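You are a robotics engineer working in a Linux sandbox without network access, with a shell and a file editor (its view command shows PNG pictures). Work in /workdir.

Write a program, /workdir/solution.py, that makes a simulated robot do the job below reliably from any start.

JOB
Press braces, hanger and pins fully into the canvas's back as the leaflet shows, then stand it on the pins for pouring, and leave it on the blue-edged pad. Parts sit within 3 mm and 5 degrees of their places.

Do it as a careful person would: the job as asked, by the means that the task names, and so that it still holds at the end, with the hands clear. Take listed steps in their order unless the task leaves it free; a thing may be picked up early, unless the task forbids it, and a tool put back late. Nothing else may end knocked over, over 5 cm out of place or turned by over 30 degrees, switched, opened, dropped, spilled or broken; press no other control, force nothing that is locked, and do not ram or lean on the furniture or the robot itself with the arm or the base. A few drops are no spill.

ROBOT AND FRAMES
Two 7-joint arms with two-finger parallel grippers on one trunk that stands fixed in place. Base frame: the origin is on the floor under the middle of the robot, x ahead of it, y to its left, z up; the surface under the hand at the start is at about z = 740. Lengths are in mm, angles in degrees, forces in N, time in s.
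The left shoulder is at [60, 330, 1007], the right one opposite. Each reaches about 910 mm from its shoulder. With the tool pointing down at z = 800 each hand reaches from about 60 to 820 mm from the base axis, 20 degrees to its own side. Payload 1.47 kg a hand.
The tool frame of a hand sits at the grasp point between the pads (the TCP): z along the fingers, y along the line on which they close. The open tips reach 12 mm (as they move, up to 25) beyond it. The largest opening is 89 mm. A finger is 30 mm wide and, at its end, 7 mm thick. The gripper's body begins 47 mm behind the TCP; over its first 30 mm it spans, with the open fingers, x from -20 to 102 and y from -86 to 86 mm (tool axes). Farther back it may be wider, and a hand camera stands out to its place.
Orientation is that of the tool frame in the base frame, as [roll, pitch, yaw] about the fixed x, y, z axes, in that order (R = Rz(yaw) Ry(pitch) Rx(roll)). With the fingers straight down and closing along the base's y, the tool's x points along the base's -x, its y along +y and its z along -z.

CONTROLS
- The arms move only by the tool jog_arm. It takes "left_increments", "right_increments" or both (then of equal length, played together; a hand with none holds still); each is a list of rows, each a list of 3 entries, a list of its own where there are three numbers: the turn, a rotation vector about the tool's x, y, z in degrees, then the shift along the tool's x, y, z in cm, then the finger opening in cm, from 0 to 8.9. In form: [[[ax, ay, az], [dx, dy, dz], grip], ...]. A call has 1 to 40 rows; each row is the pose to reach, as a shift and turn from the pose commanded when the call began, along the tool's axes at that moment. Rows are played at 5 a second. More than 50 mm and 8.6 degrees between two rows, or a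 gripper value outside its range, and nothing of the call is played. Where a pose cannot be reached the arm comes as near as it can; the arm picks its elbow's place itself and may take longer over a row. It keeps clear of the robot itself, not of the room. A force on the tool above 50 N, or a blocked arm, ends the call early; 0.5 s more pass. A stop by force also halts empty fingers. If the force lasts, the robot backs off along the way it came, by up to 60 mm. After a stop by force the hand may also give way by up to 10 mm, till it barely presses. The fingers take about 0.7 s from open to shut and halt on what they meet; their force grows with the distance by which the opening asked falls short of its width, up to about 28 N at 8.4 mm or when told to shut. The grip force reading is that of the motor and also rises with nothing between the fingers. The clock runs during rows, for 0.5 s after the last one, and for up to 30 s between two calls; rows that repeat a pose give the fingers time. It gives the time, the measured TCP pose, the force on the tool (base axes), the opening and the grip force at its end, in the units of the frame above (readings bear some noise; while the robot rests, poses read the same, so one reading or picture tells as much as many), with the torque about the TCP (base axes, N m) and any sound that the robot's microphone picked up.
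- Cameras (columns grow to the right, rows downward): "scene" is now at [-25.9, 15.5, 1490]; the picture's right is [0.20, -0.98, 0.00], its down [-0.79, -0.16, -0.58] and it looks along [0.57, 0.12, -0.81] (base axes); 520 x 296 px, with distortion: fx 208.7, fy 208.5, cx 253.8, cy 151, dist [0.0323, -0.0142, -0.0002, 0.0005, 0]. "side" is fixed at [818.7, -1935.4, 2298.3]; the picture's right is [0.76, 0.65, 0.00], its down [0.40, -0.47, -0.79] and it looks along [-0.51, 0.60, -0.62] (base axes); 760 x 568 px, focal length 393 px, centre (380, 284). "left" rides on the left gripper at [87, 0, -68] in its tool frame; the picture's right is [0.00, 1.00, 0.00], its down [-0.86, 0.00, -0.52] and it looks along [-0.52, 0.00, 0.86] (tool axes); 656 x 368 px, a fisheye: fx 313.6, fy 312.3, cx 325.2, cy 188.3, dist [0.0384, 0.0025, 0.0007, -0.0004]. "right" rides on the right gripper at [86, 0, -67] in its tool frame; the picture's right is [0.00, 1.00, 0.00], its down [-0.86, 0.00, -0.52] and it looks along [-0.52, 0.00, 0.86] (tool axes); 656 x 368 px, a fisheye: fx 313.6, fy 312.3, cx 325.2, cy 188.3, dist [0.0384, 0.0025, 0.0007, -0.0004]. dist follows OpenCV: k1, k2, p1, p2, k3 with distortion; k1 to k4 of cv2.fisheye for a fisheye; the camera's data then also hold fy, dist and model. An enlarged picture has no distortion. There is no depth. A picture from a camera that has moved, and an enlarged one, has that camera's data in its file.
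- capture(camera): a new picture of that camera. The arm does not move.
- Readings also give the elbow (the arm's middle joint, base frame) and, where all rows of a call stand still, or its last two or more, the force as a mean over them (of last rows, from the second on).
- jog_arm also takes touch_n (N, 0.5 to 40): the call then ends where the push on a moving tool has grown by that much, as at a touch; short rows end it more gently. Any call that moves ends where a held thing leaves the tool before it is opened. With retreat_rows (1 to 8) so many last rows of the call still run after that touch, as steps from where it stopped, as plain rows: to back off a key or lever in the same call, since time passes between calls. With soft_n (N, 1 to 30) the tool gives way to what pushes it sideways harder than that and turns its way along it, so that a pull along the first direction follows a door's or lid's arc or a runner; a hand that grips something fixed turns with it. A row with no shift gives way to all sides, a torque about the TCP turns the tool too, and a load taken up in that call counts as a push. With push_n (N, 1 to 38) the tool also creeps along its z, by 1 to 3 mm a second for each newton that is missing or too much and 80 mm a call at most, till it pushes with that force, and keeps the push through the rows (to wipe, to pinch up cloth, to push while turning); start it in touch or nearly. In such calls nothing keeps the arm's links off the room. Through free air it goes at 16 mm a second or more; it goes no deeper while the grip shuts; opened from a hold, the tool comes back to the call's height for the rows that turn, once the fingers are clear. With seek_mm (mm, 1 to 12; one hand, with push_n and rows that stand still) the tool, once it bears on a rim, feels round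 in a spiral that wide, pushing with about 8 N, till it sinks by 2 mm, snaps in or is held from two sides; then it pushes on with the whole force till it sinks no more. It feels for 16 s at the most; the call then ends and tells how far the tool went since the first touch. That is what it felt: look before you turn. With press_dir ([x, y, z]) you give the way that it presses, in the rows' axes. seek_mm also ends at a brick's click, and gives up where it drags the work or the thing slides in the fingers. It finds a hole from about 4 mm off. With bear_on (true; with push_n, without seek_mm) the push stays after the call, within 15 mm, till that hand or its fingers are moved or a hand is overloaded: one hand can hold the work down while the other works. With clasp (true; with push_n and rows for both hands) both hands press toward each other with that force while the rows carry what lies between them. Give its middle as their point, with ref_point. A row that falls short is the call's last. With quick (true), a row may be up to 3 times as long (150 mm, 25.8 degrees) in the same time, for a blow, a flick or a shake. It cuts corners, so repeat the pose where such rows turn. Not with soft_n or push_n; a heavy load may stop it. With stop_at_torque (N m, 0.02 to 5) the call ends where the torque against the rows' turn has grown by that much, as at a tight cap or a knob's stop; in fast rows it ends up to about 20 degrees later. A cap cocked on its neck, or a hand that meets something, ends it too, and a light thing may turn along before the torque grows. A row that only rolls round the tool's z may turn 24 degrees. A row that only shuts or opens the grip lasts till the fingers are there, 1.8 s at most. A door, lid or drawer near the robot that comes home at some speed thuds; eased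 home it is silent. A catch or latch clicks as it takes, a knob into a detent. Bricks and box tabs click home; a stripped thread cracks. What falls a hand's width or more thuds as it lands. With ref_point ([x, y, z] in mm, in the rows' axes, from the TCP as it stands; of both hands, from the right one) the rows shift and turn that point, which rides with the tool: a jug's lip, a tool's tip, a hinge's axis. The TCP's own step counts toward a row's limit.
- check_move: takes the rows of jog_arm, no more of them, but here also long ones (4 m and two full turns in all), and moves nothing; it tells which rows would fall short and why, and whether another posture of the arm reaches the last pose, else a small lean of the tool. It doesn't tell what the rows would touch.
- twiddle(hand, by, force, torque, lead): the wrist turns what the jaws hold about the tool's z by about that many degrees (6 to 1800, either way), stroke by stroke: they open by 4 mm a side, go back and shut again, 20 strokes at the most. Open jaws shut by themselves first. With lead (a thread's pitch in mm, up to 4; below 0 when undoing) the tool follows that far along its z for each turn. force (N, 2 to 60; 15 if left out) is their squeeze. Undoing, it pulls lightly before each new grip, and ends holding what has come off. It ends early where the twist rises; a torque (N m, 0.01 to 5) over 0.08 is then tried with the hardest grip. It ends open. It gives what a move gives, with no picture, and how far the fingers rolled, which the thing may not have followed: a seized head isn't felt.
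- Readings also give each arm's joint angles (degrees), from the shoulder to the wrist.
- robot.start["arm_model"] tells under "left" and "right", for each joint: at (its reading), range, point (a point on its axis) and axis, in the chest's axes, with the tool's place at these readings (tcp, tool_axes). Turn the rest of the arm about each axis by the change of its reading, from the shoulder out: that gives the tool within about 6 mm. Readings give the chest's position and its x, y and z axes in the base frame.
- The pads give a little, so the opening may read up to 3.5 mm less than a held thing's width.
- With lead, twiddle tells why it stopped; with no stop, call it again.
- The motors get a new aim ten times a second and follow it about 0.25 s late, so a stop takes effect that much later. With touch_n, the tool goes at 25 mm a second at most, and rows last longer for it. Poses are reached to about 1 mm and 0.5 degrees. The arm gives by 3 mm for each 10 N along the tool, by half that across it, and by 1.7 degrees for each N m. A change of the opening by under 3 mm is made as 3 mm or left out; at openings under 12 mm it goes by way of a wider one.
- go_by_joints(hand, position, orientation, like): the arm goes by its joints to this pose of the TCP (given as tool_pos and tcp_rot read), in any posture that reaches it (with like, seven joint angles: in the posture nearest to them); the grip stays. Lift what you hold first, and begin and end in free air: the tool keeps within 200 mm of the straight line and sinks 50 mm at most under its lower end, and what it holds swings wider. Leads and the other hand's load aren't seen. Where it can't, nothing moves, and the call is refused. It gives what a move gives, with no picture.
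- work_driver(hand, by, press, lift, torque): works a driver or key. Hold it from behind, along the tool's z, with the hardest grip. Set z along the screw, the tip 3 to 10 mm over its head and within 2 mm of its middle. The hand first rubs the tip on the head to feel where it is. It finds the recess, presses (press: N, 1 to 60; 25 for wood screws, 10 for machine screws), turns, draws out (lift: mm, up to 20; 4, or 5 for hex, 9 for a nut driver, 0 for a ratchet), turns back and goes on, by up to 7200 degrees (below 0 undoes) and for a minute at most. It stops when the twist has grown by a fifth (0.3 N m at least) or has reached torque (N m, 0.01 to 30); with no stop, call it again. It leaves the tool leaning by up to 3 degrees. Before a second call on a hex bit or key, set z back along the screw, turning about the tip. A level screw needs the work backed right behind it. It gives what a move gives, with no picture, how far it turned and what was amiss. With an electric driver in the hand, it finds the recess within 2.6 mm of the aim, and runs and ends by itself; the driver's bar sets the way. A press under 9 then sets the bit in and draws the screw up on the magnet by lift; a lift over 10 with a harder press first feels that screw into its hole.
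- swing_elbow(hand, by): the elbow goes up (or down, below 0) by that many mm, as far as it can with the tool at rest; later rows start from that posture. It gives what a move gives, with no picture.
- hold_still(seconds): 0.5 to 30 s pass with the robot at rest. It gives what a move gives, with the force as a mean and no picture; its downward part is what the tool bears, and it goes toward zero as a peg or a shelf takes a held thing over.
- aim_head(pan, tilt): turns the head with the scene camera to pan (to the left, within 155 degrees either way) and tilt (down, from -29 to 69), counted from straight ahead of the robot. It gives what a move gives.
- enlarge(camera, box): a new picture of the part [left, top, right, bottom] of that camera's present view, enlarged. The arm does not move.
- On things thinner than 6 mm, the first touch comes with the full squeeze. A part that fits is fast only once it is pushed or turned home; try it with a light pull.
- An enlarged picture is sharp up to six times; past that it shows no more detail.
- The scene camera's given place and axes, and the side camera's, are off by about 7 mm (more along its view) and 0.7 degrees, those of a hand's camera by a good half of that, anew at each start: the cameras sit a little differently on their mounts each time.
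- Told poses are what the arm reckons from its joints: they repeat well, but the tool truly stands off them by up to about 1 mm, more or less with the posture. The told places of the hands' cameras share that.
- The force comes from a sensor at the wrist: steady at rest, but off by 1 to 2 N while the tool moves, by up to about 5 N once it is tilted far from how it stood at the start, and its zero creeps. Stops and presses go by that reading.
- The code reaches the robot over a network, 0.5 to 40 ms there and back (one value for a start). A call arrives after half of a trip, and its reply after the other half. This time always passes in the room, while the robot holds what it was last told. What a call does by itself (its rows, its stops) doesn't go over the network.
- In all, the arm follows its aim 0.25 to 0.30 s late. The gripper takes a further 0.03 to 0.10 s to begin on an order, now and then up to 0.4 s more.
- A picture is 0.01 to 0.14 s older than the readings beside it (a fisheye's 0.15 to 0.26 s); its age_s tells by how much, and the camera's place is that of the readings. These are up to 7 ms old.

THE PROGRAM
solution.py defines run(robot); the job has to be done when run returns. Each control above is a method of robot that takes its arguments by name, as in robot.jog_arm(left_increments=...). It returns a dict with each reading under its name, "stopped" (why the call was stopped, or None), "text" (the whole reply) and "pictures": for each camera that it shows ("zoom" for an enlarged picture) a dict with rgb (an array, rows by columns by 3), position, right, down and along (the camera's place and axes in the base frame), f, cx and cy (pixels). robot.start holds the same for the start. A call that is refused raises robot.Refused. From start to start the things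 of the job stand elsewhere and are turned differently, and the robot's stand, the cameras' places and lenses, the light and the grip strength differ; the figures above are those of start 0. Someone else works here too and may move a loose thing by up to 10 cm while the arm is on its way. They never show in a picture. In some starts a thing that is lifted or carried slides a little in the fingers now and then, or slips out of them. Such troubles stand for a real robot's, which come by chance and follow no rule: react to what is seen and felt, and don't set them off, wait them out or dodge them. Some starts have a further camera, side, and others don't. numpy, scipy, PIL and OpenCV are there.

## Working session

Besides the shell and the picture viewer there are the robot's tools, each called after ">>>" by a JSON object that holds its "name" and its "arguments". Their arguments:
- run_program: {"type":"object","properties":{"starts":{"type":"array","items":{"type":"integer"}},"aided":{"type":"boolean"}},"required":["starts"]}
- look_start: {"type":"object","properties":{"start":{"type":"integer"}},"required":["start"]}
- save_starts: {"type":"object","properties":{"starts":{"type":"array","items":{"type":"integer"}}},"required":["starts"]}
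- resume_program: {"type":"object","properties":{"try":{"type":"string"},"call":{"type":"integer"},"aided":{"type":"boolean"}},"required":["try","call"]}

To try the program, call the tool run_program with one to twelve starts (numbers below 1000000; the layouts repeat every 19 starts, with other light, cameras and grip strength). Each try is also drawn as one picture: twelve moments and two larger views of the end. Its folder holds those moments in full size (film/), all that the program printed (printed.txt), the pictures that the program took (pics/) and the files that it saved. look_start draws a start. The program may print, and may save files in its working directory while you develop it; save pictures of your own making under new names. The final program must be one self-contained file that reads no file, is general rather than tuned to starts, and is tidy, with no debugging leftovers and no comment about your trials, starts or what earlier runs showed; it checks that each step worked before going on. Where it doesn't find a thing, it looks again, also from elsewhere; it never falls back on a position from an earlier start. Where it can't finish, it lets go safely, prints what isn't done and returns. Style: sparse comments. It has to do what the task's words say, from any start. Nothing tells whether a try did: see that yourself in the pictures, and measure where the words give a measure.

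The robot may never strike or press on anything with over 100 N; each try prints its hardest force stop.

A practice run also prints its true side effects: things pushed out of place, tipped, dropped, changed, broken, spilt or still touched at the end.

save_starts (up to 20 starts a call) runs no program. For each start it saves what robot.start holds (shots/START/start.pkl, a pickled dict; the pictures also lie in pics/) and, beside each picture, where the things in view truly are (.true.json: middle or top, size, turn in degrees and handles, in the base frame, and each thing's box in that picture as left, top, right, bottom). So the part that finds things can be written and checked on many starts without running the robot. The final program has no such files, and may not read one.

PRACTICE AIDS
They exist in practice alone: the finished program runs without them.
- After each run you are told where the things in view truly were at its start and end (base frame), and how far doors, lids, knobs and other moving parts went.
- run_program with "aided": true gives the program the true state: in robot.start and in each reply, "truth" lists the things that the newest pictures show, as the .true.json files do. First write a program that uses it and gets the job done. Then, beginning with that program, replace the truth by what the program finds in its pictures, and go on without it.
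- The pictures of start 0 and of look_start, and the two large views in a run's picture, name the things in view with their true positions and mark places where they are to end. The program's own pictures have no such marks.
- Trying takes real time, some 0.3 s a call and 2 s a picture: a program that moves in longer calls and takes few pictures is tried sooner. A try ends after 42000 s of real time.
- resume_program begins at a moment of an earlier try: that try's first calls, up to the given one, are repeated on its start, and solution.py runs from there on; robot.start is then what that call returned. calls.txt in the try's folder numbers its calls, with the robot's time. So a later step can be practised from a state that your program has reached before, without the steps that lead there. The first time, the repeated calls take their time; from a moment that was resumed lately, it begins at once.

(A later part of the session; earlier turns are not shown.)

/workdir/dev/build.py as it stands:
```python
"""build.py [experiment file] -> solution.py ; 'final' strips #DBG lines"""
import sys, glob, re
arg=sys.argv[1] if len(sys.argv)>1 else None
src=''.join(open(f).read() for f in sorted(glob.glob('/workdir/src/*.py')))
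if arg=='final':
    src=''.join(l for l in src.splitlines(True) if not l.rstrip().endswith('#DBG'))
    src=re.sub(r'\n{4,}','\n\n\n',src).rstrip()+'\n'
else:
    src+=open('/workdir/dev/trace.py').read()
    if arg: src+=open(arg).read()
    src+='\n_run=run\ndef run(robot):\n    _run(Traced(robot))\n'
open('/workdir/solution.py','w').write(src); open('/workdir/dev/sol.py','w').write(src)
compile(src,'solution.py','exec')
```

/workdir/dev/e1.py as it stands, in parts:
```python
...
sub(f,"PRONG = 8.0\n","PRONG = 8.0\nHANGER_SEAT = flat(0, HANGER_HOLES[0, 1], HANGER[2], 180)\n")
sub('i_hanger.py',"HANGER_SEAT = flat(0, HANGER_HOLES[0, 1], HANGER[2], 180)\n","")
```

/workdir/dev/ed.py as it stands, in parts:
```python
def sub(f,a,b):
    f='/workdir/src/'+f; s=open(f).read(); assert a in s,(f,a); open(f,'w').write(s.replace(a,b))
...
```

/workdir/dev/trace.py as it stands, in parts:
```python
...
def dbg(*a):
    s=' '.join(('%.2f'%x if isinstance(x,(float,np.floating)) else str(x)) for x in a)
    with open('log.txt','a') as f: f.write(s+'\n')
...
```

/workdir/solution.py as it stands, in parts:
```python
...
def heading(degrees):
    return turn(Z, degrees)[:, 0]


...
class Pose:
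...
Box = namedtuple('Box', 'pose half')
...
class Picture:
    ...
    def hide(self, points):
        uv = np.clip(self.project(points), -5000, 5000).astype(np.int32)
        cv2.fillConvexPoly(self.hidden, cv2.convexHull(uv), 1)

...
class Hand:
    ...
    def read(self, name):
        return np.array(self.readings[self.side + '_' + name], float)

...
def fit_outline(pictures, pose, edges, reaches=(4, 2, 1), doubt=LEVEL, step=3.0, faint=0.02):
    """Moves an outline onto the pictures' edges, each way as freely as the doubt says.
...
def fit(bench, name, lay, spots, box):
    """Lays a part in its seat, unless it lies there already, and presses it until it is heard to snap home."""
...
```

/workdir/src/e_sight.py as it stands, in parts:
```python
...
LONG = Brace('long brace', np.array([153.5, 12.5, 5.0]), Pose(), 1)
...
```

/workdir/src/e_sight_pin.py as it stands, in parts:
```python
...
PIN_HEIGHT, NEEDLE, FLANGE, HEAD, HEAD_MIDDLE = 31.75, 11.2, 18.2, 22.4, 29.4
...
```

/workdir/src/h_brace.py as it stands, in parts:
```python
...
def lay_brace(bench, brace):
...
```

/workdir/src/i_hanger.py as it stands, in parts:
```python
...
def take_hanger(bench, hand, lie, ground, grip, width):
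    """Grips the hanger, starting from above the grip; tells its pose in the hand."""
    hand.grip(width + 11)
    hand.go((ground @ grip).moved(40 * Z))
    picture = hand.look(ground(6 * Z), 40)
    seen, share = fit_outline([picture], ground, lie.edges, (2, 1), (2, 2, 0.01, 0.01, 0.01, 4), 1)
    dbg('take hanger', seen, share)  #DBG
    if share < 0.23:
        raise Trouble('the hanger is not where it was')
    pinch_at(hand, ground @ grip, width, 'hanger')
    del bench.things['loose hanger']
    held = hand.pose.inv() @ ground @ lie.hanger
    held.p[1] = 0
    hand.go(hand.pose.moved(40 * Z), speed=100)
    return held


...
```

```bash
cd /workdir; grep -v "#DBG" src/e_sight_pin.py; grep -v "#DBG" src/j_pins.py; awk 'length>130{print FILENAME":"FNR": "$0}' src/*.py | grep -v "#DBG"
```

```text
# A pin's frame: origin under its flange, z toward its head. The profile gives radius and height.
PIN_PROFILE = np.array([(0, 0), (9.1, 0), (9.1, 3.05), (5.95, 5.85), (6.4, 21.8), (10.8, 26.8), (11.2, 31.0),
                        (10.5, 31.75), (0, 31.75)])
PIN_HEIGHT, NEEDLE, FLANGE, HEAD, HEAD_MIDDLE = 31.75, 11.2, 18.2, 22.4, 29.4
PIN_RIMS = np.array([r * heading(a) + z * Z for r, z in [(0, -NEEDLE), *PIN_PROFILE[[1, 6]]] for a in range(0, 360, 20)])


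def redness(rgb):
    """High for red, but not for wood or magenta."""
    r, g, b = np.moveaxis(rgb, -1, 0)
    red = np.minimum(r - 2 * g + b, np.maximum(r + g / 2 - 2 * b, 0)) / (r + g + 25)
    return red - np.median(red[red < 0.2])


def off_pin(points):
    """How far points in a pin's frame lie outside its body."""
    q = np.stack([np.hypot(points[..., 0], points[..., 1]), points[..., 2]], -1)[..., None, :]
    a, step = PIN_PROFILE[:-1], np.diff(PIN_PROFILE, axis=0)
    share = np.clip(((q - a) * step).sum(-1) / (step ** 2).sum(1), 0, 1)
    distance = np.linalg.norm(q - a - share[..., None] * step, axis=-1).min(-1)
    inside = q[..., 0, 0] < np.interp(q[..., 0, 1], PIN_PROFILE[1:-1, 1], PIN_PROFILE[1:-1, 0], left=-1, right=-1)
    return np.where(inside, -distance, distance)


@lru_cache(maxsize=8)
def red_rims(picture, glint):
    """The rims of red things, and where these are not just the borders of a glint of that many pixels."""
    red = (cv2.GaussianBlur(redness(picture.rgb), (0, 0), 1.0) > 0.11).astype(np.uint8)
    whole = cv2.morphologyEx(red, cv2.MORPH_CLOSE, cv2.getStructuringElement(cv2.MORPH_ELLIPSE, (glint, glint)))
    outside = cv2.dilate(1 - whole, np.ones((3, 3)))
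    return cv2.findContours(red, cv2.RETR_EXTERNAL, cv2.CHAIN_APPROX_NONE)[0], outside


def red_rays(picture, place, radius, count):
    """Lines of sight along the rims of red things near a place."""
    scale = picture.f / norm(place - picture.camera.p)
    rims, outside = red_rims(picture, 2 * int(1.2 * scale) + 1)
    rims = [r[:, 0] for r in rims if len(r) > 25 * scale]
    if not rims:
        return np.zeros((0, 3))
    uv = np.vstack(rims)
    tangent = np.vstack([np.roll(r, -3, 0) - np.roll(r, 3, 0) for r in rims]) + 1e-6
    near = np.linalg.norm(uv - picture.project(place), axis=1) < radius * scale
    keep = np.flatnonzero(near * outside[uv[:, 1], uv[:, 0]] * picture.shows(uv))
    if not len(keep):
        return np.zeros((0, 3))
    keep = keep[::-(-len(keep) // count)]
    uv, tangent = uv[keep], tangent[keep]
    outward = tangent[:, ::-1] * (-1, 1) / np.linalg.norm(tangent, axis=1, keepdims=True)
    span = np.clip(0.6 * scale, 2.5, 4)
    offsets = np.linspace(-span, span, 17)
    probes = uv[:, None] + offsets[:, None] * outward[:, None]
    rgb = picture.sample(probes)
    contrast = rgb[:, :1] - rgb[:, -1:]
    share = np.clip(((rgb - rgb[:, -1:]) * contrast).sum(2) / ((contrast ** 2).sum(2) + 1e-6), 0, 1)
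    rays = picture.rays(uv + (span * 17 / 16 * (2 * share.mean(1) - 1))[:, None] * outward)[picture.shows(probes).all(1)]
    return rays / np.linalg.norm(rays, axis=1, keepdims=True)


def pin_misses(pin, eyes, rays):
    """By how much each line of sight misses the pin's rim."""
    eyes, rays = pin.inv()(eyes), rays @ pin.R
    depth = ((Z * PIN_HEIGHT / 2 - eyes) * rays).sum(1)
    for span in (20, 2.5, 0.3):
        depths = depth[:, None] + np.linspace(-span, span, 17)
        off = off_pin(eyes[:, None] + depths[..., None] * rays[:, None])
        depth = depths[np.arange(len(rays)), off.argmin(1)]
    return off.min(1), eyes + depth[:, None] * rays


def fit_pin(pictures, start, doubt, count=130):
    """Fits a pin to the red rims in the pictures; tells its pose, and the share of those rims that it explains."""
    rays = [red_rays(p, pin_middle(start), 28, count) for p in pictures]
    eyes = np.vstack([np.tile(p.camera.p, (len(r), 1)) for p, r in zip(pictures, rays)])
    rays, doubt, by = np.vstack(rays), np.array(doubt, float), np.zeros(6)
    if len(rays) < 15:
        return start, 0.0

    def pose(by):
        return nudged(Pose(pin_middle(start), start.R), by) @ Pose(-Z * PIN_HEIGHT / 2)

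    for reach in (6, 5, 4, 3, 2, 1.5, 1, 1, 0.7, 0.7, 0.5, 0.5):
        miss, touch = pin_misses(pose(by), eyes, rays)
        touch = pose(by)(touch)
        J = (off_pin(np.array([pose(by + 0.05 * d).inv()(touch) for d in np.eye(6)])) - miss).T / 0.05
        w = 1 / (1 + (miss / reach) ** 2) ** 2 / reach ** 2
        by = by - np.linalg.solve(J.T * w @ J + np.diag(doubt ** -2), J.T * w @ miss + by / doubt ** 2)
    miss = pin_misses(pose(by), eyes, rays)[0]
    return pose(by), float(np.mean(np.exp(-(miss / 0.8) ** 2) - (miss < -1.5)))


def lying_pin(middle, yaw, tilt=86.0):
    """A pin with its head toward the yaw."""
    return Pose(middle, turn(Z, yaw) @ turn(Y, tilt)) @ Pose(-Z * PIN_HEIGHT / 2)


def pin_middle(pin):
    return pin(Z * PIN_HEIGHT / 2)


def hide_pin(picture, pin, margin):
    picture.hide(pin([(HEAD / 2 + margin) * heading(a) + z * Z for a in range(0, 360, 20) for z in (-margin, PIN_HEIGHT + margin)]))


def find_pins(pictures, area):
    """The pins that lie or stand in an area, which has to be in at least two of the pictures; the plainest come first."""
    grid = Grid(area.pose.moved(Z * 11), area.half, 2.0)
    spots, pins = [], []
    for picture in pictures:
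        rgb, shown = picture.plan_view(grid)
        red = np.clip(redness(rgb) / 0.3, 0, 1) * shown
        spots += [(score, pose, picture) for score, pose
                  in search_patch(red, grid, within(15, 7), within(20, 14), 26, range(0, 180, 15), 7, 17) if score > 0.35]
    spots.sort(key=lambda spot: -spot[0])
    for least in (0.65, 0.35):
        for _, pose, picture in spots:
            uv = picture.project(pose.p)
            if not picture.shows(uv):
                continue
            starts = [lying_pin(picture.on_level(uv, TABLE + z), pose.yaw + a, tilt)
                      for z, tilt in ((11, 86), (22, 100)) for a in (0, 180)]
            starts += [lying_pin(picture.on_level(uv, TABLE + z), 0, tilt) for z, tilt in ((38, 0), (16, 180), (34, 180))]
            pin, share = max((fit_pin(pictures, s, (10, 10, 10, 25, 25, 0.01), 50) for s in starts), key=lambda fit: fit[1])
            if share > least and -6 < pin(PIN_RIMS)[:, 2].min() - TABLE < 32:
                pins.append(pin)
                for other in pictures:
                    hide_pin(other, pin, 0.5)
    return pins


SLANTS = (65, 55)


def head_grips(pin, slants=SLANTS):
    """Pinches on a pin's head from which it can be set upright: (pose in the pin's frame, width, cost)."""
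    down = -pin.R[2]
    if down[2] > 0.85:
        return []
    if down[2] < -0.85:
        rolls = [(a, 0) for a in range(0, 360, 20)]
    else:
        rolls = [(bearing(down) + a, abs(a) / 6) for a in (0, 8, -8, 16, -16)]
    return [(pinch(Z * HEAD_MIDDLE, tool_axes(roll, slant), HEAD, depth) @ Pose((-ahead, 0, 0)), HEAD, cost + extra + (slant < 60))
            for roll, cost in rolls for slant in slants for ahead, depth, extra in ((6, 7, 0), (9, 5.5, 1.5))]


def held_by(grip):
    """A pin's pose in a hand that pinches its head, with the pin's y on the line on which the fingers close."""
    return grip.inv() @ flat(0, 0, 0, bearing(grip.R[:, 1]) + 90)


def any_grips(pin):
    """Grips that are good enough to lay a pin elsewhere: across its head, or from its head to its point."""
    toward, length = bearing(pin.R[:, 2]), PIN_HEIGHT + NEEDLE
    kinds = [(a + b, HEAD_MIDDLE, HEAD, depth, 10, abs(b) / 10 + (7 - depth) / 3)
             for a in (0, 180) for b in (0, 18, -18) for depth in (7, 4)]
    kinds += [(a + b, 1.5, FLANGE, depth, 5, 2 + abs(b) / 10 + (7 - depth) / 3) for a in (0, 180) for b in (0, 18, -18) for depth in (7, 3)]
    leans = ((0, 0), (0, 1), (0, -1), (20, 0.8), (-20, -0.8))
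    if abs(pin.R[2, 2]) < 0.17:
        kinds += [(a + b, PIN_HEIGHT - length / 2, length, 7, 8, 2 + abs(b) / 4) for a in (90, -90) for b in (0, 8, -8)]
    if pin.R[2, 2] < -0.85:
        kinds, leans = [(a, 2, FLANGE, 8, 0, 0) for a in range(0, 360, 30)], ((30, 0), (-30, 0))
    grips = []
    for azimuth, middle, width, depth, reach, cost in kinds:
        for lean, offset in leans:
            pose = pinch(pin(Z * middle), tool_axes(toward + azimuth, lean), width, depth) @ Pose((offset * reach, 0, 0))
            grips.append((pin.inv() @ pose, width, cost + abs(offset) / 2 + abs(lean) / 10))
    return grips


@contextmanager
def block_held(bench, hand, pin):
    """Bears down on the block beside a pin that sticks in it, where that best keeps the block from tipping."""
    block = bench.things['block'].pose
    poses, costs, socket = [], [], block.inv()(pin.p)[:2]
    for spot in product(range(-40, 41, 10), range(-75, 76, 10)):
        leverage = np.max(np.abs(spot - socket) / (BLOCK[:2] - np.sign(spot - socket) * spot))
        place = block((*spot, BLOCK[2]))
        for a, lean, spin in product((0, 35, -35), (0, 15, 30), (0, 50, -50, 100, -100)):
            poses.append(pinch(place + lean / 4 * Z, tool_axes(bearing(place - hand.shoulder) + a, lean) @ turn(Z, spin), 0, 0))
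            costs.append(6 * leverage + lean / 30)
    balls = np.vstack([finger_balls(0), body_balls(0)])
    room = ball_room(balls, poses, [Box(Pose(pin.p + 120 * Z), np.array([1, 1, 120]))])
    costs += np.maximum(0, 45 - room) / 8 + 99 * (ball_room(balls, poses, bench.boxes(but='block')) < 5)
    best = np.argsort(costs)[:1200:6]
    ways = [[poses[k] @ Pose(-60 * Z), poses[k]] for k in best]
    hand.other.park()
    hand.grip(0)
    pose = ways[hand.begin(ways, [costs[k] + bench.worn(poses[k]) / 2 for k in best])][1]
    bench.tried.append(pose)
    hand.go(pose @ Pose(-18 * Z), pose.moved(12 * Z), speed=80)
    hand.feel(pose.moved(-12 * Z), 3)
    for force in (15, 30):
        hand.push(force, [hand.pose] * 10, soft_n=1)
    bench.things.update({'holder %d' % k: box for k, box in enumerate(hand.limbs())})
    try:
        yield
    finally:
        bench.forget('holder')
        hand.ease_off()
    hand.go(hand.pose @ Pose(-70 * Z))
    hand.park()


def grip_pin(bench, hand, name, pin, grip, width):
    """Grips a pin, starting from well above the grip; tells its pose in the hand."""
    pictures = []
    hand.grip(width + 9)
    for height in (70, 30):
        hand.go((pin @ grip).moved(height * Z))
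        pictures.append(hand.look(pin_middle(pin), 36))
    seen, share = fit_pin(pictures, pin, (4, 4, 4, 6, 3, 0.01))
    if share < 0.3 or norm(pin_middle(seen) - pin_middle(pin)) > 12:
        raise Trouble('the pin is not where it was')
    floor, sight = pin(PIN_RIMS)[:, 2].min(), pin_middle(seen) - pictures[0].camera.p
    hovering = seen(PIN_RIMS)[:, 2].min() - (floor if floor > TABLE + 2.5 else TABLE)
    seen = seen.moved(-sight * hovering / sight[2])
    pose = seen @ grip
    pinch_at(hand, pose.moved(Z * max(0, TABLE + 1 - lowest_finger(pose, width))), width, 'pin')
    del bench.things[name]
    return hand.pose.inv() @ seen


def clings(hand, lift, lightest):
    """Lifts the held pin; tells whether a heavier thing comes with it."""
    hand.go(hand.pose.moved(lift * Z), speed=50)
    hand.wait()
    return hand.force[2] < lightest


def take_pin(bench, hand, *choice):
    hand.wait()
    unloaded = hand.force[2]
    held = grip_pin(bench, hand, *choice)
    if clings(hand, 35, unloaded - 1.5):
        raise Trouble('something clings to the pin')
    return held


def sticks_in_block(bench, pin):
    point = np.append(pin(-Z * NEEDLE)[:2], TABLE + BLOCK[2])
    return pin.R[2, 2] > 0.75 and 'block' in bench.things and box_distance(bench.things['block'], point) < -4


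def draw_out(bench, pin):
    """Pulls steadily at a pin that sticks in the block, and lays it on the table if it comes."""
    hand = bench.right
    with block_held(bench, hand.other, pin):
        choice = approach(bench, hand, grips_on(bench, pin, head_grips))
        if not choice:
            raise Trouble('the pin in the block cannot be reached')
        grip_pin(bench, hand, *choice)
        start = hand.pose.p[2]
        for _ in range(14):
            hand.push(17, [hand.pose] * 40, Z)
            if hand.pose.p[2] > start + 25:
                break
        else:
            hand.push(1, [hand.pose] * 10, Z)
            return hand.release(50)
    return put_aside(bench, hand, held_pin(hand, held_by(choice[2]))(PIN_RIMS), (-86, 86))


def see_pins(bench):
    """Looks about until all pins are accounted for."""
    loose = len(PIN_HOLES) - sum(name.startswith('pin') for name in bench.fitted)
    if not any(len(bench.pins) >= loose for _ in bench.see_small_parts()) and not bench.pins:
        raise Trouble('no loose pin was found')


def grips_on(bench, pin, kind):
    return [('loose pin %d' % bench.pins.index(pin), pin, *grip) for grip in kind(pin)]


def pin_grips(bench, kind):
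    """Grips on the loose pins; any that lie on the canvas come first."""
    astray = [pin for pin in bench.pins if bench.over_canvas(pin_middle(pin), 20)]
    return [option for pin in astray or bench.pins for option in grips_on(bench, pin, kind)]


def move_pin(bench):
    """Lays one of the loose pins where there is room to grip it, or at least draws it out of its corner."""
    options = pin_grips(bench, any_grips)
    for hand in (bench.right, bench.left):
        choice = approach(bench, bench.use(hand), options)
        if choice:
            pitches = (65, -65) if choice[1].R[2, 2] < -0.85 else (0,)
            return put_aside(bench, hand, take_pin(bench, hand, *choice)(PIN_RIMS), pitches)
    name, pin = options[0][:2]
    return drag_clear(bench, name, [max(pin(PIN_RIMS), key=lambda point: point[2])])


def pick_pin(bench, slants):
    """Takes a pin in the right hand so that it can be set upright; tells its pose there."""
    for _ in range(5):
        stuck = [pin for pin in bench.pins if sticks_in_block(bench, pin)]
        choice = not stuck and approach(bench, bench.use(bench.right), pin_grips(bench, lambda pin: head_grips(pin, slants)))
        if choice:
            take_pin(bench, bench.right, *choice)
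            return held_by(choice[2])
        if stuck:
            draw_out(bench, stuck[0])
        else:
            move_pin(bench)
        see_pins(bench)
    raise Trouble('no pin could be picked up')


def held_pin(hand, held):
    """Looks at the pin in the hand, which shows all but its place along its axis; tells its pose there."""
    picture = hand.look(hand.pose(pin_middle(held)), 30)
    starts = [hand.pose @ held.swung(turn(Y, a), held(Z * HEAD_MIDDLE)) for a in (0, 9, -9, 18, -18, 30, -30, 45, -45)]
    seen, share = max((fit_pin([picture], s, (4, 0.7, 0.01, 1.5, 8, 0.01), 200) for s in starts), key=lambda fit: fit[1])
    if share < 0.5:
        raise Trouble('the pin has shifted in the fingers')
    return hand.pose.inv() @ seen


def hole_ways(bench, hole, held):
    """Ways to bring a held pin home, each from where the camera sees the hole."""
    seats = [flat(*bench.canvas(hole), a) for a in range(0, 360, 15)]
    return [[seat @ Pose((-88, 0, NEEDLE + 32)) @ held.inv(), seat @ held.inv()] for seat in seats]


def slants_for(bench, hole):
    """The slants of the hand at which it reaches a hole with some to spare; the canvas is moved if there is none."""
    hand = bench.right
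    for yaw in (90, 180, 90):
        beyond = hole + 15 * heading(bearing(bench.canvas(hole) - hand.shoulder) - bench.canvas.yaw)
        helds = [pinch(Z * HEAD_MIDDLE, tool_axes(0, slant), HEAD, 7).inv() for slant in SLANTS]
        slants = [slant for slant, held in zip(SLANTS, helds) if hand.plan(hole_ways(bench, beyond, held), gap=HEAD)]
        if slants:
            return slants
        lay_out_canvas(bench, yaw)
    raise Trouble('the hole is out of reach')


def stays_in(hand, unloaded):
    """Lifts the held pin off the canvas, unless its needle has taken hold; tells whether it has."""
    low = hand.pose
    if not clings(hand, 18, unloaded - 0.8):
        return False
    hand.feel(low.moved(-2 * Z), 4)
    return True


def start_pin(hand):
    for force, rows in ((8, 8), (12, 8), (1, 5)):
        hand.push(force, [hand.pose] * rows, soft_n=1)


def lay_pin(bench, hole):
    hand, slants = bench.right, slants_for(bench, hole)
    see_pins(bench)
    if any(norm(pin.p - bench.canvas(hole) - 5 * Z) < 8 and pin.R[2, 2] > 0.97 for pin in bench.pins):
        return bench.put_pins([])
    held = pick_pin(bench, slants)

    def height():
        return (hand.pose @ held).p[2] - BACK

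    for _ in range(6):
        held = held_pin(hand, held)
        ways = hole_ways(bench, hole, held)
        hand.begin(ways, [bench.exposure(way[0].p) for way in ways])
        picture = hand.look(bench.canvas(hole), 90)
        held = held_pin(hand, held)
        hide_pin(picture, hand.pose @ held, 1.3)
        if not bench.check_holes(picture, [hole]):
            bench.see_canvas(hand)
            continue
        goal, unloaded = flat(*bench.canvas(hole), (hand.pose @ held).yaw) @ held.inv(), hand.force[2]
        hand.go(goal.moved((NEEDLE + 25) * Z), goal.moved((NEEDLE + 9) * Z), speed=80)
        hand.settle(goal.moved((NEEDLE + 9) * Z), 2)
        hand.feel(goal.moved(-3 * Z), 3)
        touched = height()
        if 6 < touched < 13:
            if touched > 10:
                wiggle(hand, bench.canvas(hole), 2, 1.8)
            start_pin(hand)
            held = held_pin(hand, held)
            pin = hand.pose @ held
            if height() < touched - 2 and pin.R[2, 2] > 0.98 and norm(pin.inv()(bench.canvas(hole))[:2]) < 3:
                return hand.release(45)
        else:
            held = held @ Pose((NEEDLE - 1 - touched) * Z)
        if stays_in(hand, unloaded):
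            start_pin(hand)
            return hand.release(45)
    raise Trouble('the pin did not go into its hole')


def check_corners(bench):
    """Fits a pin at any corner that does not show a red head."""
    picture = bench.see_canvas(bench.left)
    red = redness(picture.rgb)
    for number, hole in enumerate(PIN_HOLES):
        head = picture.project(Grid(bench.canvas @ Pose(hole + Z * PIN_HEIGHT), 6, 1).points)
        if picture.shows(head).all() and np.percentile(picture.sample(head, red), 80) < 0.08:
            bench.fitted.pop('pin %d' % number, None)
            fit_corner(bench, number)


def fit_corner(bench, number):
    hole = PIN_HOLES[number]
    fit(bench, 'pin %d' % number, lambda: lay_pin(bench, hole), [hole + Z * PIN_HEIGHT] * 2,
        Box(Pose(hole + Z * PIN_HEIGHT / 2), np.array([HEAD, HEAD, PIN_HEIGHT]) / 2))


src/e_sight.py:145:         fits += [judged(fit.top @ Pose(-roll / 10 * Y, turn(X, roll)), (4, 2, 1), 6) for fit in fits if fit.share for roll in (22, -22)]
src/e_sight_pin.py:102:     picture.hide(pin([(HEAD / 2 + margin) * heading(a) + z * Z for a in range(0, 360, 20) for z in (-margin, PIN_HEIGHT + margin)]))
src/h_brace.py:4:     return [((a, -b, z), (a, b, z)) for z in (0, -1.85 * c * (eye[0] > a + 5))] * 2 + [((a, y, 0), (a - 150, y, 0)) for y in (b, -b)]
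src/h_brace.py:145:     fit(bench, brace.name, lambda: lay_brace(bench, brace), brace.seat([(x, 0, 0) for x in (28 * (brace is LONG), reach, -reach)]),
src/j_pins.py:13:     return [(pinch(Z * HEAD_MIDDLE, tool_axes(roll, slant), HEAD, depth) @ Pose((-ahead, 0, 0)), HEAD, cost + extra + (slant < 60))
src/j_pins.py:27:     kinds += [(a + b, 1.5, FLANGE, depth, 5, 2 + abs(b) / 10 + (7 - depth) / 3) for a in (0, 180) for b in (0, 18, -18) for depth in (7, 3)]
src/k_flip.py:60:     grips += [(bar_grip(2 + side, side * 80, azimuth, lean), 0.5 + abs(lean) / 10) for azimuth in (0, 180) for lean in (0, 15, -15)]
```

```bash
cd /workdir; cat > /tmp/e.py <<'EOF'
from ed import *
sub('e_sight.py',"(4, 2, 1), 6) for fit in fits if fit.share for roll in (22, -22)]","(4, 2, 1), 6)\n                 for fit in fits if fit.share for roll in (22, -22)]")
sub('e_sight_pin.py',"""    picture.hide(pin([(HEAD / 2 + margin) * heading(a) + z * Z for a in range(0, 360, 20) for z in (-margin, PIN_HEIGHT + margin)]))""",
"""    picture.hide(pin([(HEAD / 2 + margin) * heading(a) + z * Z
                      for a in range(0, 360, 20) for z in (-margin, PIN_HEIGHT + margin)]))""")
sub('h_brace.py',"""    return [((a, -b, z), (a, b, z)) for z in (0, -1.85 * c * (eye[0] > a + 5))] * 2 + [((a, y, 0), (a - 150, y, 0)) for y in (b, -b)]""",
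"""    end = [((a, -b, z), (a, b, z)) for z in (0, -1.85 * c * (eye[0] > a + 5))]
    return 2 * end + [((a, y, 0), (a - 150, y, 0)) for y in (b, -b)]""")
sub('h_brace.py',"""    fit(bench, brace.name, lambda: lay_brace(bench, brace), brace.seat([(x, 0, 0) for x in (28 * (brace is LONG), reach, -reach)]),
        Box(brace.seat @ Pose(-Z * brace.half[2]), brace.half))""",
"""    spots = brace.seat([(x, 0, 0) for x in (28 * (brace is LONG), reach, -reach)])
    fit(bench, brace.name, lambda: lay_brace(bench, brace), spots, Box(brace.seat @ Pose(-Z * brace.half[2]), brace.half))""")
sub('j_pins.py',"""@ Pose((-ahead, 0, 0)), HEAD, cost + extra + (slant < 60))""","""@ Pose((-ahead, 0, 0)),
             HEAD, cost + extra + (slant < 60))""")
sub('j_pins.py',"""(7 - depth) / 3) for a in (0, 180) for b in (0, 18, -18) for depth in (7, 3)]""","""(7 - depth) / 3)
              for a in (0, 180) for b in (0, 18, -18) for depth in (7, 3)]""")
sub('k_flip.py',"""0.5 + abs(lean) / 10) for azimuth in (0, 180) for lean in (0, 15, -15)]""","""0.5 + abs(lean) / 10)
              for azimuth in (0, 180) for lean in (0, 15, -15)]""")
sub('i_hanger.py',"""    seen, share = fit_outline([picture], ground, lie.edges, (2, 1), (2, 2, 0.01, 0.01, 0.01, 4), 1)
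    dbg('take hanger', seen, share)  #DBG""","""    _, share = fit_outline([picture], ground, lie.edges, (2, 1), (2, 2, 0.01, 0.01, 0.01, 4), 1)
    dbg('take hanger', share)  #DBG""")
EOF
cd dev; ./py /tmp/e.py; cd ..; python3 dev/build.py final; awk 'length>130' solution.py | wc -l; python3 - <<'EOF'
import ast,builtins,symtable
src=open('/workdir/solution.py').read()
g={}; exec(compile(src,'s','exec'),g)
def walk(t):
    for s in t.get_symbols():
        if s.is_global() and s.is_referenced() and s.get_name() not in g and not hasattr(builtins,s.get_name()): print('undefined',t.get_name(),s.get_name())
    for c in t.get_children(): walk(c)
walk(symtable.symtable(src,'s','exec')); print('ok')
EOF
md5sum solution.py; cp solution.py dev/final_v1.py; tail -45 solution.py
```

```text
0
undefined top yaw
undefined top inner
undefined top end
undefined top edge
undefined top x
undefined top side
undefined top y
undefined top r
undefined top z
undefined top a
ok
21c0d4f51c673ad12a66021b706a0089  solution.py
PREPARING = [('finding the canvas', Bench.survey),
             ('measuring the left camera', lambda bench: bench.calibrate(bench.left)),
             ('finding the pad', Bench.see_pad),
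             ('measuring the right camera', lambda bench: bench.calibrate(bench.right)),
             ('finding the small parts', see_hanger),
             ('finding the braces', lambda bench: [bench.see_brace(brace) for brace in (SHORT, LONG)]),
             ('laying out the canvas', lay_out_canvas)]
FITTING = [('fitting the long brace', lambda bench: fit_brace(bench, LONG)),
           ('fitting the short brace', lambda bench: fit_brace(bench, SHORT)),
           ('fitting the hanger', fit_hanger),
           ('fitting the first pin', lambda bench: fit_corner(bench, 2)),
           ('fitting the second pin', lambda bench: fit_corner(bench, 0)),
           ('fitting the third pin', lambda bench: fit_corner(bench, 1)),
           ('fitting the fourth pin', lambda bench: fit_corner(bench, 3)),
           ('checking the pins', check_corners)]
STEPS = PREPARING + FITTING + [('standing the canvas on its pins', turn_over)]


def accomplish(bench, name, step):
    bench.readings['snaps'], bench.tried = 0, []
    for bench.attempt in range(10):
        try:
            if bench.attempt and (name, step) in FITTING:
                lay_out_canvas(bench, bench.facing, 60 if bench.attempt < 4 else 15)
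            step(bench)
            return True
        except Exception as trouble:
            print('While %s: %s.' % (name, trouble))
            for hand in sorted((bench.left, bench.right), key=lambda hand: bool(hand.load)):
                with suppress(Trouble, bench.robot.Refused):
                    hand.let_go()
    return False


def run(robot):
    bench = Bench(robot)
    for k, (name, step) in enumerate(STEPS):
        if not accomplish(bench, name, step):
            print('Not done: %s.' % ', '.join(name for name, _ in STEPS[k:]))
            break
    else:
        print('The canvas stands on its pins on the pad.')
    for hand in (bench.left, bench.right):
        with suppress(Trouble, robot.Refused):
            hand.park()
```

>>> {"name": "run_program", "arguments": {"starts": [106,107,108,109,110,111,112,113,114,115,116,117]}}

```text
start 106: the program ran to its end; ended at 1175 s after 842 calls; force stops 1, the hardest at 50 N; side effects: none; picture: runs/058_start106/film.png
truly, at the start (base frame, mm): blue-edged pad top [505.0, 120.0, 740.0], turned -90.0 degrees; pouring canvas middle [539.0, 105.0, 749.0], turned 176.0 degrees; long brace middle [571.0, 474.0, 765.0], turned 3.0 degrees; short brace middle [574.0, 418.0, 765.0], turned -87.0 degrees; sawtooth hanger middle [338.0, -288.0, 746.0], turned 26.0 degrees; red push pin middle [402.0, -287.0, 750.0], turned -93.0 degrees; red push pin middle [517.0, -167.0, 770.0], turned 50.0 degrees; red push pin middle [544.0, -270.0, 750.0], turned -118.0 degrees; red push pin middle [523.0, -286.0, 750.0], turned -56.0 degrees; pin block middle [480.0, -195.0, 750.0], turned -90.0 degrees; brace rest middle [572.0, 446.0, 750.0], turned -87.0 degrees; leaflet middle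 [841.0, 105.0, 873.0], turned -89.0 degrees
truly, at the end (base frame, mm): blue-edged pad top [505.0, 120.0, 740.0], turned -90.0 degrees; pouring canvas middle [495.0, 87.0, 781.0], turned 90.0 degrees; long brace middle [495.0, 87.0, 777.0], turned -90.0 degrees; short brace middle [495.0, 87.0, 777.0], turned -90.0 degrees; sawtooth hanger middle [621.0, 86.0, 772.0], turned 90.0 degrees; red push pin middle [614.0, -73.0, 762.0], turned -85.0 degrees; red push pin middle [373.0, -72.0, 761.0], turned 178.0 degrees; red push pin middle [375.0, 246.0, 762.0], turned -144.0 degrees; red push pin middle [616.0, 245.0, 762.0], turned -109.0 degrees; brace rest middle [572.0, 446.0, 750.0], turned -87.0 degrees; pin block middle [480.0, -195.0, 750.0], turned -90.0 degrees
While laying out the canvas: the canvas slipped in the fingers.
While laying out the canvas: the canvas slipped in the fingers.
The canvas stands on its pins on the pad.

start 107: the program ran to its end; ended at 1163 s after 882 calls; force stops 0; side effects: none; picture: runs/058_start107/film.png
truly, at the start (base frame, mm): blue-edged pad top [605.0, 20.0, 740.0], turned -90.0 degrees; pouring canvas middle [641.0, 31.0, 749.0], turned -105.0 degrees; long brace middle [692.0, 359.0, 765.0], turned -1.0 degrees; short brace middle [692.0, 303.0, 765.0], turned -91.0 degrees; sawtooth hanger middle [467.0, -253.0, 746.0], turned 110.0 degrees; red push pin middle [466.0, -315.0, 750.0], turned -177.0 degrees; red push pin middle [653.0, -430.0, 750.0], turned -87.0 degrees; red push pin middle [421.0, -385.0, 750.0], turned -173.0 degrees; red push pin middle [534.0, -401.0, 756.0], turned -98.0 degrees; pin block middle [569.0, -338.0, 750.0], turned -104.0 degrees; brace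 rest middle [692.0, 331.0, 750.0], turned -91.0 degrees
truly, at the end (base frame, mm): blue-edged pad top [605.0, 20.0, 740.0], turned -90.0 degrees; pouring canvas middle [595.0, -8.0, 781.0], turned 90.0 degrees; long brace middle [595.0, -8.0, 777.0], turned -90.0 degrees; short brace middle [595.0, -8.0, 777.0], turned -90.0 degrees; sawtooth hanger middle [721.0, -8.0, 772.0], turned 90.0 degrees; red push pin middle [474.0, 151.0, 762.0], turned -47.0 degrees; red push pin middle [715.0, -167.0, 762.0], turned -149.0 degrees; red push pin middle [474.0, -167.0, 762.0], turned -86.0 degrees; red push pin middle [715.0, 151.0, 761.0], turned -107.0 degrees; pin block middle [569.0, -338.0, 750.0], turned -104.0 degrees
While fitting the hanger: the hanger slipped in the fingers.
The canvas stands on its pins on the pad.

start 108: the program ran to its end; ended at 1031 s after 768 calls; force stops 1, the hardest at 50 N; side effects: none; picture: runs/058_start108/film.png
truly, at the start (base frame, mm): blue-edged pad top [605.0, 120.0, 740.0], turned -90.0 degrees; pouring canvas middle [594.0, 154.0, 749.0], turned -91.0 degrees; long brace middle [581.0, 501.0, 765.0], turned 5.0 degrees; short brace middle [585.0, 445.0, 765.0], turned -85.0 degrees; sawtooth hanger middle [712.0, -189.0, 746.0], turned 86.0 degrees; red push pin middle [441.0, -161.0, 750.0], turned -125.0 degrees; red push pin middle [623.0, -98.0, 750.0], turned -73.0 degrees; red push pin middle [438.0, -195.0, 750.0], turned -162.0 degrees; red push pin middle [605.0, -224.0, 770.0], turned 170.0 degrees; pin block middle [590.0, -169.0, 750.0], turned -85.0 degrees; brace rest middle [583.0, 473.0, 750.0], turned -85.0 degrees
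truly, at the end (base frame, mm): blue-edged pad top [605.0, 120.0, 740.0], turned -90.0 degrees; pouring canvas middle [558.0, 120.0, 781.0], turned 90.0 degrees; long brace middle [558.0, 120.0, 777.0], turned -90.0 degrees; short brace middle [558.0, 120.0, 777.0], turned -90.0 degrees; sawtooth hanger middle [684.0, 120.0, 772.0], turned 90.0 degrees; red push pin middle [679.0, -39.0, 761.0], turned -164.0 degrees; red push pin middle [438.0, 279.0, 762.0], turned -73.0 degrees; red push pin middle [679.0, 279.0, 762.0], turned -132.0 degrees; red push pin middle [438.0, -39.0, 762.0], turned 20.0 degrees; brace rest middle [583.0, 473.0, 750.0], turned -85.0 degrees
The canvas stands on its pins on the pad.

start 109: the program ran to its end; ended at 962 s after 732 calls; force stops 0; side effects: none; picture: runs/058_start109/film.png
truly, at the start (base frame, mm): blue-edged pad top [505.0, 120.0, 740.0], turned -90.0 degrees; pouring canvas middle [521.0, 140.0, 749.0], turned 16.0 degrees; long brace middle [472.0, 482.0, 765.0], turned 4.0 degrees; short brace middle [476.0, 426.0, 765.0], turned -86.0 degrees; sawtooth hanger middle [321.0, -138.0, 746.0], turned 1.0 degrees; red push pin middle [652.0, -170.0, 750.0], turned -13.0 degrees; red push pin middle [337.0, -216.0, 750.0], turned -136.0 degrees; red push pin middle [579.0, -168.0, 770.0], turned 122.0 degrees; red push pin middle [567.0, -296.0, 757.0], turned -81.0 degrees; brace rest middle [474.0, 454.0, 750.0], turned -86.0 degrees
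truly, at the end (base frame, mm): blue-edged pad top [505.0, 120.0, 740.0], turned -90.0 degrees; pouring canvas middle [495.0, 92.0, 781.0], turned 90.0 degrees; long brace middle [495.0, 92.0, 777.0], turned -90.0 degrees; short brace middle [495.0, 92.0, 777.0], turned -90.0 degrees; sawtooth hanger middle [621.0, 93.0, 772.0], turned 90.0 degrees; red push pin middle [616.0, -66.0, 762.0], turned 57.0 degrees; red push pin middle [615.0, 252.0, 762.0], turned -103.0 degrees; red push pin middle [375.0, -67.0, 761.0], turned 57.0 degrees; red push pin middle [374.0, 251.0, 762.0], turned -61.0 degrees; brace rest middle [474.0, 454.0, 750.0], turned -86.0 degrees; pin block middle [518.0, -211.0, 750.0], turned -104.0 degrees
The canvas stands on its pins on the pad.

start 110: the program ran to its end; ended at 1292 s after 976 calls; force stops 1, the hardest at 50 N; side effects: none; picture: runs/058_start110/film.png
truly, at the start (base frame, mm): blue-edged pad top [555.0, -30.0, 740.0], turned -90.0 degrees; pouring canvas middle [565.0, 9.0, 749.0], turned -85.0 degrees; long brace middle [621.0, 323.0, 765.0], turned 5.0 degrees; short brace middle [625.0, 267.0, 765.0], turned -85.0 degrees; sawtooth hanger middle [575.0, -392.0, 746.0], turned 91.0 degrees; red push pin middle [471.0, -459.0, 750.0], turned -96.0 degrees; red push pin middle [675.0, -317.0, 750.0], turned -169.0 degrees; red push pin middle [360.0, -226.0, 750.0], turned 111.0 degrees; red push pin middle [407.0, -432.0, 750.0], turned -156.0 degrees; pin block middle [445.0, -299.0, 750.0], turned -91.0 degrees; brace rest middle [623.0, 295.0, 750.0], turned -85.0 degrees
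truly, at the end (base frame, mm): blue-edged pad top [555.0, -30.0, 740.0], turned -90.0 degrees; pouring canvas middle [546.0, -32.0, 781.0], turned 90.0 degrees; long brace middle [546.0, -32.0, 777.0], turned -90.0 degrees; short brace middle [546.0, -32.0, 777.0], turned -90.0 degrees; sawtooth hanger middle [672.0, -32.0, 772.0], turned 90.0 degrees; red push pin middle [426.0, -191.0, 762.0], turned -90.0 degrees; red push pin middle [667.0, 127.0, 762.0], turned -131.0 degrees; red push pin middle [426.0, 127.0, 762.0], turned -75.0 degrees; red push pin middle [667.0, -191.0, 762.0], turned -122.0 degrees; pin block middle [445.0, -299.0, 750.0], turned -91.0 degrees
While finding the small parts: the hanger was not found.
While fitting the long brace: the long brace slipped in the fingers.
While fitting the second pin: the pin slipped in the fingers.
The canvas stands on its pins on the pad.

start 111: the program ran to its end; ended at 1155 s after 861 calls; force stops 0; side effects: none; picture: runs/058_start111/film.png
truly, at the start (base frame, mm): blue-edged pad top [555.0, 20.0, 740.0], turned -90.0 degrees; pouring canvas middle [582.0, 75.0, 749.0], turned -94.0 degrees; long brace middle [496.0, 398.0, 765.0], turned 12.0 degrees; short brace middle [507.0, 343.0, 765.0], turned -78.0 degrees; sawtooth hanger middle [776.0, -264.0, 746.0], turned -3.0 degrees; red push pin middle [557.0, -363.0, 750.0], turned 109.0 degrees; red push pin middle [438.0, -310.0, 770.0], turned -1.0 degrees; red push pin middle [401.0, -302.0, 750.0], turned 73.0 degrees; red push pin middle [651.0, -244.0, 750.0], turned 150.0 degrees; pin block middle [530.0, -295.0, 750.0], turned -90.0 degrees; brace rest middle [501.0, 370.0, 750.0], turned -78.0 degrees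; leaflet middle [849.0, 99.0, 873.0], turned -90.0 degrees
truly, at the end (base frame, mm): blue-edged pad top [555.0, 20.0, 740.0], turned -90.0 degrees; pouring canvas middle [545.0, -9.0, 781.0], turned 90.0 degrees; long brace middle [545.0, -9.0, 777.0], turned -90.0 degrees; short brace middle [545.0, -9.0, 777.0], turned -90.0 degrees; sawtooth hanger middle [671.0, -9.0, 772.0], turned 90.0 degrees; red push pin middle [424.0, 149.0, 761.0], turned -48.0 degrees; red push pin middle [665.0, 150.0, 762.0], turned 21.0 degrees; red push pin middle [666.0, -168.0, 762.0], turned 105.0 degrees; red push pin middle [425.0, -169.0, 762.0], turned -91.0 degrees; brace rest middle [501.0, 370.0, 750.0], turned -78.0 degrees; pin block middle [530.0, -295.0, 750.0], turned -90.0 degrees
The canvas stands on its pins on the pad.

start 112: the program ran to its end; ended at 1049 s after 793 calls; force stops 0; side effects: none; picture: runs/058_start112/film.png
truly, at the start (base frame, mm): blue-edged pad top [605.0, 120.0, 740.0], turned -90.0 degrees; pouring canvas middle [618.0, 134.0, 749.0], turned -171.0 degrees; long brace middle [601.0, 486.0, 765.0], turned -18.0 degrees; short brace middle [583.0, 433.0, 765.0], turned -108.0 degrees; sawtooth hanger middle [785.0, -250.0, 746.0], turned 113.0 degrees; red push pin middle [450.0, -319.0, 750.0], turned 172.0 degrees; red push pin middle [440.0, -219.0, 750.0], turned 146.0 degrees; red push pin middle [588.0, -281.0, 750.0], turned -84.0 degrees; red push pin middle [417.0, -143.0, 750.0], turned -109.0 degrees; pin block middle [580.0, -195.0, 750.0], turned -90.0 degrees; brace rest middle [592.0, 459.0, 750.0], turned -108.0 degrees
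truly, at the end (base frame, mm): blue-edged pad top [605.0, 120.0, 740.0], turned -90.0 degrees; pouring canvas middle [594.0, 90.0, 781.0], turned 90.0 degrees; long brace middle [594.0, 90.0, 777.0], turned -90.0 degrees; short brace middle [594.0, 90.0, 777.0], turned -90.0 degrees; sawtooth hanger middle [720.0, 90.0, 772.0], turned 90.0 degrees; red push pin middle [474.0, -69.0, 762.0], turned 74.0 degrees; red push pin middle [715.0, -69.0, 762.0], turned -117.0 degrees; red push pin middle [473.0, 249.0, 761.0], turned -58.0 degrees; red push pin middle [714.0, 249.0, 762.0], turned -131.0 degrees; brace rest middle [592.0, 459.0, 750.0], turned -108.0 degrees
While fitting the hanger: the hanger slipped in the fingers.
The canvas stands on its pins on the pad.

start 113: the program ran to its end; ended at 947 s after 730 calls; force stops 0; side effects: none; picture: runs/058_start113/film.png
truly, at the start (base frame, mm): blue-edged pad top [505.0, 20.0, 740.0], turned -90.0 degrees; pouring canvas middle [526.0, -2.0, 749.0], turned 14.0 degrees; long brace middle [490.0, 399.0, 765.0], turned -22.0 degrees; short brace middle [468.0, 347.0, 765.0], turned -112.0 degrees; sawtooth hanger middle [666.0, -235.0, 746.0], turned -43.0 degrees; red push pin middle [361.0, -269.0, 750.0], turned 109.0 degrees; red push pin middle [534.0, -381.0, 750.0], turned -92.0 degrees; red push pin middle [504.0, -430.0, 750.0], turned -35.0 degrees; red push pin middle [366.0, -322.0, 750.0], turned 85.0 degrees; pin block middle [480.0, -295.0, 750.0], turned -90.0 degrees
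truly, at the end (base frame, mm): blue-edged pad top [505.0, 20.0, 740.0], turned -90.0 degrees; pouring canvas middle [494.0, -10.0, 782.0], turned 90.0 degrees; long brace middle [494.0, -10.0, 778.0], turned -90.0 degrees; short brace middle [494.0, -10.0, 778.0], turned -90.0 degrees; sawtooth hanger middle [620.0, -9.0, 772.0], turned 90.0 degrees; red push pin middle [615.0, -168.0, 762.0], turned -95.0 degrees; red push pin middle [372.0, 149.0, 762.0], turned -52.0 degrees; red push pin middle [374.0, -169.0, 762.0], turned -84.0 degrees; red push pin middle [613.0, 150.0, 762.0], turned -149.0 degrees; brace rest middle [479.0, 373.0, 750.0], turned -112.0 degrees; pin block middle [480.0, -295.0, 750.0], turned -90.0 degrees
The canvas stands on its pins on the pad.

start 114: the program ran to its end; ended at 1103 s after 878 calls; force stops 1, the hardest at 50 N; side effects: none; picture: runs/058_start114/film.png
truly, at the start (base frame, mm): blue-edged pad top [555.0, 170.0, 740.0], turned -90.0 degrees; pouring canvas middle [537.0, 176.0, 749.0], turned 12.0 degrees; long brace middle [556.0, 511.0, 765.0], turned 17.0 degrees; short brace middle [572.0, 457.0, 765.0], turned -73.0 degrees; sawtooth hanger middle [658.0, -286.0, 746.0], turned 73.0 degrees; red push pin middle [465.0, -203.0, 750.0], turned -89.0 degrees; red push pin middle [653.0, -155.0, 750.0], turned -53.0 degrees; red push pin middle [625.0, -220.0, 750.0], turned -75.0 degrees; red push pin middle [493.0, -286.0, 750.0], turned -97.0 degrees; pin block middle [548.0, -138.0, 750.0], turned -97.0 degrees; brace rest middle [564.0, 484.0, 750.0], turned -73.0 degrees
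truly, at the end (base frame, mm): blue-edged pad top [555.0, 170.0, 740.0], turned -90.0 degrees; pouring canvas middle [545.0, 169.0, 781.0], turned 100.0 degrees; long brace middle [545.0, 169.0, 777.0], turned -80.0 degrees; short brace middle [545.0, 169.0, 777.0], turned -80.0 degrees; sawtooth hanger middle [669.0, 191.0, 772.0], turned 100.0 degrees; red push pin middle [399.0, 305.0, 762.0], turned 10.0 degrees; red push pin middle [691.0, 34.0, 762.0], turned -125.0 degrees; red push pin middle [636.0, 347.0, 761.0], turned -121.0 degrees; red push pin middle [454.0, -8.0, 762.0], turned 21.0 degrees; brace rest middle [564.0, 484.0, 750.0], turned -73.0 degrees
While fitting the first pin: the pin slipped in the fingers.
The canvas stands on its pins on the pad.

start 115: the program ran to its end; ended at 995 s after 770 calls; force stops 0; side effects: none; picture: runs/058_start115/film.png
truly, at the start (base frame, mm): blue-edged pad top [505.0, 120.0, 740.0], turned -90.0 degrees; pouring canvas middle [490.0, 149.0, 749.0], turned 69.0 degrees; long brace middle [555.0, 501.0, 765.0], turned -19.0 degrees; short brace middle [536.0, 448.0, 765.0], turned -109.0 degrees; sawtooth hanger middle [444.0, -145.0, 746.0], turned -95.0 degrees; red push pin middle [328.0, -235.0, 750.0], turned -178.0 degrees; red push pin middle [375.0, -187.0, 750.0], turned -22.0 degrees; red push pin middle [712.0, -161.0, 750.0], turned -145.0 degrees; red push pin middle [510.0, -283.0, 750.0], turned -94.0 degrees; pin block middle [606.0, -149.0, 750.0], turned -97.0 degrees; brace rest middle [545.0, 475.0, 750.0], turned -109.0 degrees; leaflet middle [821.0, 145.0, 873.0], turned -90.0 degrees
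truly, at the end (base frame, mm): blue-edged pad top [505.0, 120.0, 740.0], turned -90.0 degrees; pouring canvas middle [495.0, 121.0, 781.0], turned 100.0 degrees; long brace middle [495.0, 121.0, 777.0], turned -80.0 degrees; short brace middle [495.0, 121.0, 777.0], turned -80.0 degrees; sawtooth hanger middle [619.0, 143.0, 772.0], turned 100.0 degrees; red push pin middle [641.0, -14.0, 762.0], turned -126.0 degrees; red push pin middle [404.0, -57.0, 762.0], turned 54.0 degrees; red push pin middle [348.0, 257.0, 761.0], turned -84.0 degrees; red push pin middle [586.0, 299.0, 762.0], turned -95.0 degrees; brace rest middle [545.0, 475.0, 750.0], turned -109.0 degrees
The canvas stands on its pins on the pad.

start 116: the program ran to its end; ended at 1193 s after 916 calls; force stops 0; side effects: none; picture: runs/058_start116/film.png
truly, at the start (base frame, mm): blue-edged pad top [505.0, 20.0, 740.0], turned -90.0 degrees; pouring canvas middle [497.0, 17.0, 749.0], turned -6.0 degrees; long brace middle [413.0, 376.0, 765.0], turned 1.0 degrees; short brace middle [414.0, 320.0, 765.0], turned -89.0 degrees; sawtooth hanger middle [634.0, -292.0, 746.0], turned -119.0 degrees; red push pin middle [591.0, -378.0, 750.0], turned -71.0 degrees; red push pin middle [337.0, -270.0, 750.0], turned -157.0 degrees; red push pin middle [535.0, -386.0, 750.0], turned -62.0 degrees; red push pin middle [441.0, -428.0, 750.0], turned -139.0 degrees; pin block middle [480.0, -295.0, 750.0], turned -90.0 degrees; brace rest middle [414.0, 348.0, 750.0], turned -89.0 degrees; leaflet middle [832.0, 23.0, 873.0], turned -88.0 degrees
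truly, at the end (base frame, mm): blue-edged pad top [505.0, 20.0, 740.0], turned -90.0 degrees; pouring canvas middle [493.0, -11.0, 781.0], turned 90.0 degrees; long brace middle [493.0, -11.0, 777.0], turned -89.0 degrees; short brace middle [493.0, -11.0, 777.0], turned -90.0 degrees; sawtooth hanger middle [619.0, -10.0, 772.0], turned 90.0 degrees; red push pin middle [615.0, -169.0, 762.0], turned -165.0 degrees; red push pin middle [612.0, 149.0, 762.0], turned -132.0 degrees; red push pin middle [371.0, 147.0, 762.0], turned 133.0 degrees; red push pin middle [374.0, -171.0, 762.0], turned -102.0 degrees; brace rest middle [414.0, 348.0, 750.0], turned -89.0 degrees; pin block middle [480.0, -295.0, 750.0], turned -90.0 degrees
While laying out the canvas: the canvas slipped in the fingers.
While fitting the hanger: the hanger slipped in the fingers.
While fitting the fourth pin: the pin slipped in the fingers.
The canvas stands on its pins on the pad.

start 117: the program ran to its end; ended at 1262 s after 927 calls; force stops 0; side effects: none; picture: runs/058_start117/film.png
truly, at the start (base frame, mm): blue-edged pad top [655.0, -30.0, 740.0], turned -90.0 degrees; pouring canvas middle [664.0, -20.0, 749.0], turned -45.0 degrees; long brace middle [694.0, 327.0, 765.0], turned -2.0 degrees; short brace middle [691.0, 271.0, 765.0], turned -92.0 degrees; sawtooth hanger middle [534.0, -286.0, 746.0], turned 54.0 degrees; red push pin middle [676.0, -459.0, 750.0], turned -143.0 degrees; red push pin middle [758.0, -295.0, 750.0], turned -60.0 degrees; red push pin middle [498.0, -340.0, 750.0], turned -139.0 degrees; red push pin middle [525.0, -455.0, 750.0], turned -153.0 degrees; pin block middle [630.0, -345.0, 750.0], turned -90.0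 degrees; brace rest middle [693.0, 299.0, 750.0], turned -92.0 degrees
truly, at the end (base frame, mm): blue-edged pad top [655.0, -30.0, 740.0], turned -90.0 degrees; pouring canvas middle [644.0, -31.0, 781.0], turned 90.0 degrees; long brace middle [644.0, -31.0, 777.0], turned -90.0 degrees; short brace middle [644.0, -31.0, 777.0], turned -90.0 degrees; sawtooth hanger middle [770.0, -32.0, 772.0], turned 90.0 degrees; red push pin middle [523.0, -190.0, 761.0], turned -19.0 degrees; red push pin middle [764.0, -191.0, 762.0], turned 119.0 degrees; red push pin middle [523.0, 128.0, 762.0], turned -57.0 degrees; red push pin middle [764.0, 127.0, 762.0], turned -103.0 degrees; pin block middle [630.0, -345.0, 750.0], turned -90.0 degrees
While fitting the fourth pin: the pin slipped in the fingers.
While standing the canvas on its pins: the canvas slipped in the fingers.
While standing the canvas on its pins: the canvas slipped in the fingers.
The canvas stands on its pins on the pad.
```

```bash
cd /workdir; md5sum solution.py dev/final_v1.py; ls runs/058_start117 runs/058_start117/film 2>&1 | head -30
```

```text
21c0d4f51c673ad12a66021b706a0089  solution.py
21c0d4f51c673ad12a66021b706a0089  dev/final_v1.py
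runs/058_start117:
calls.txt
film
film.png
pics
printed.txt
solution.py

runs/058_start117/film:
00_0s.png
01_46s.png
02_79s.png
03_127s.png
04_210s.png
05_294s.png
06_456s.png
07_595s.png
08_737s.png
09_911s.png
10_1067s.png
11_1262s.png
```

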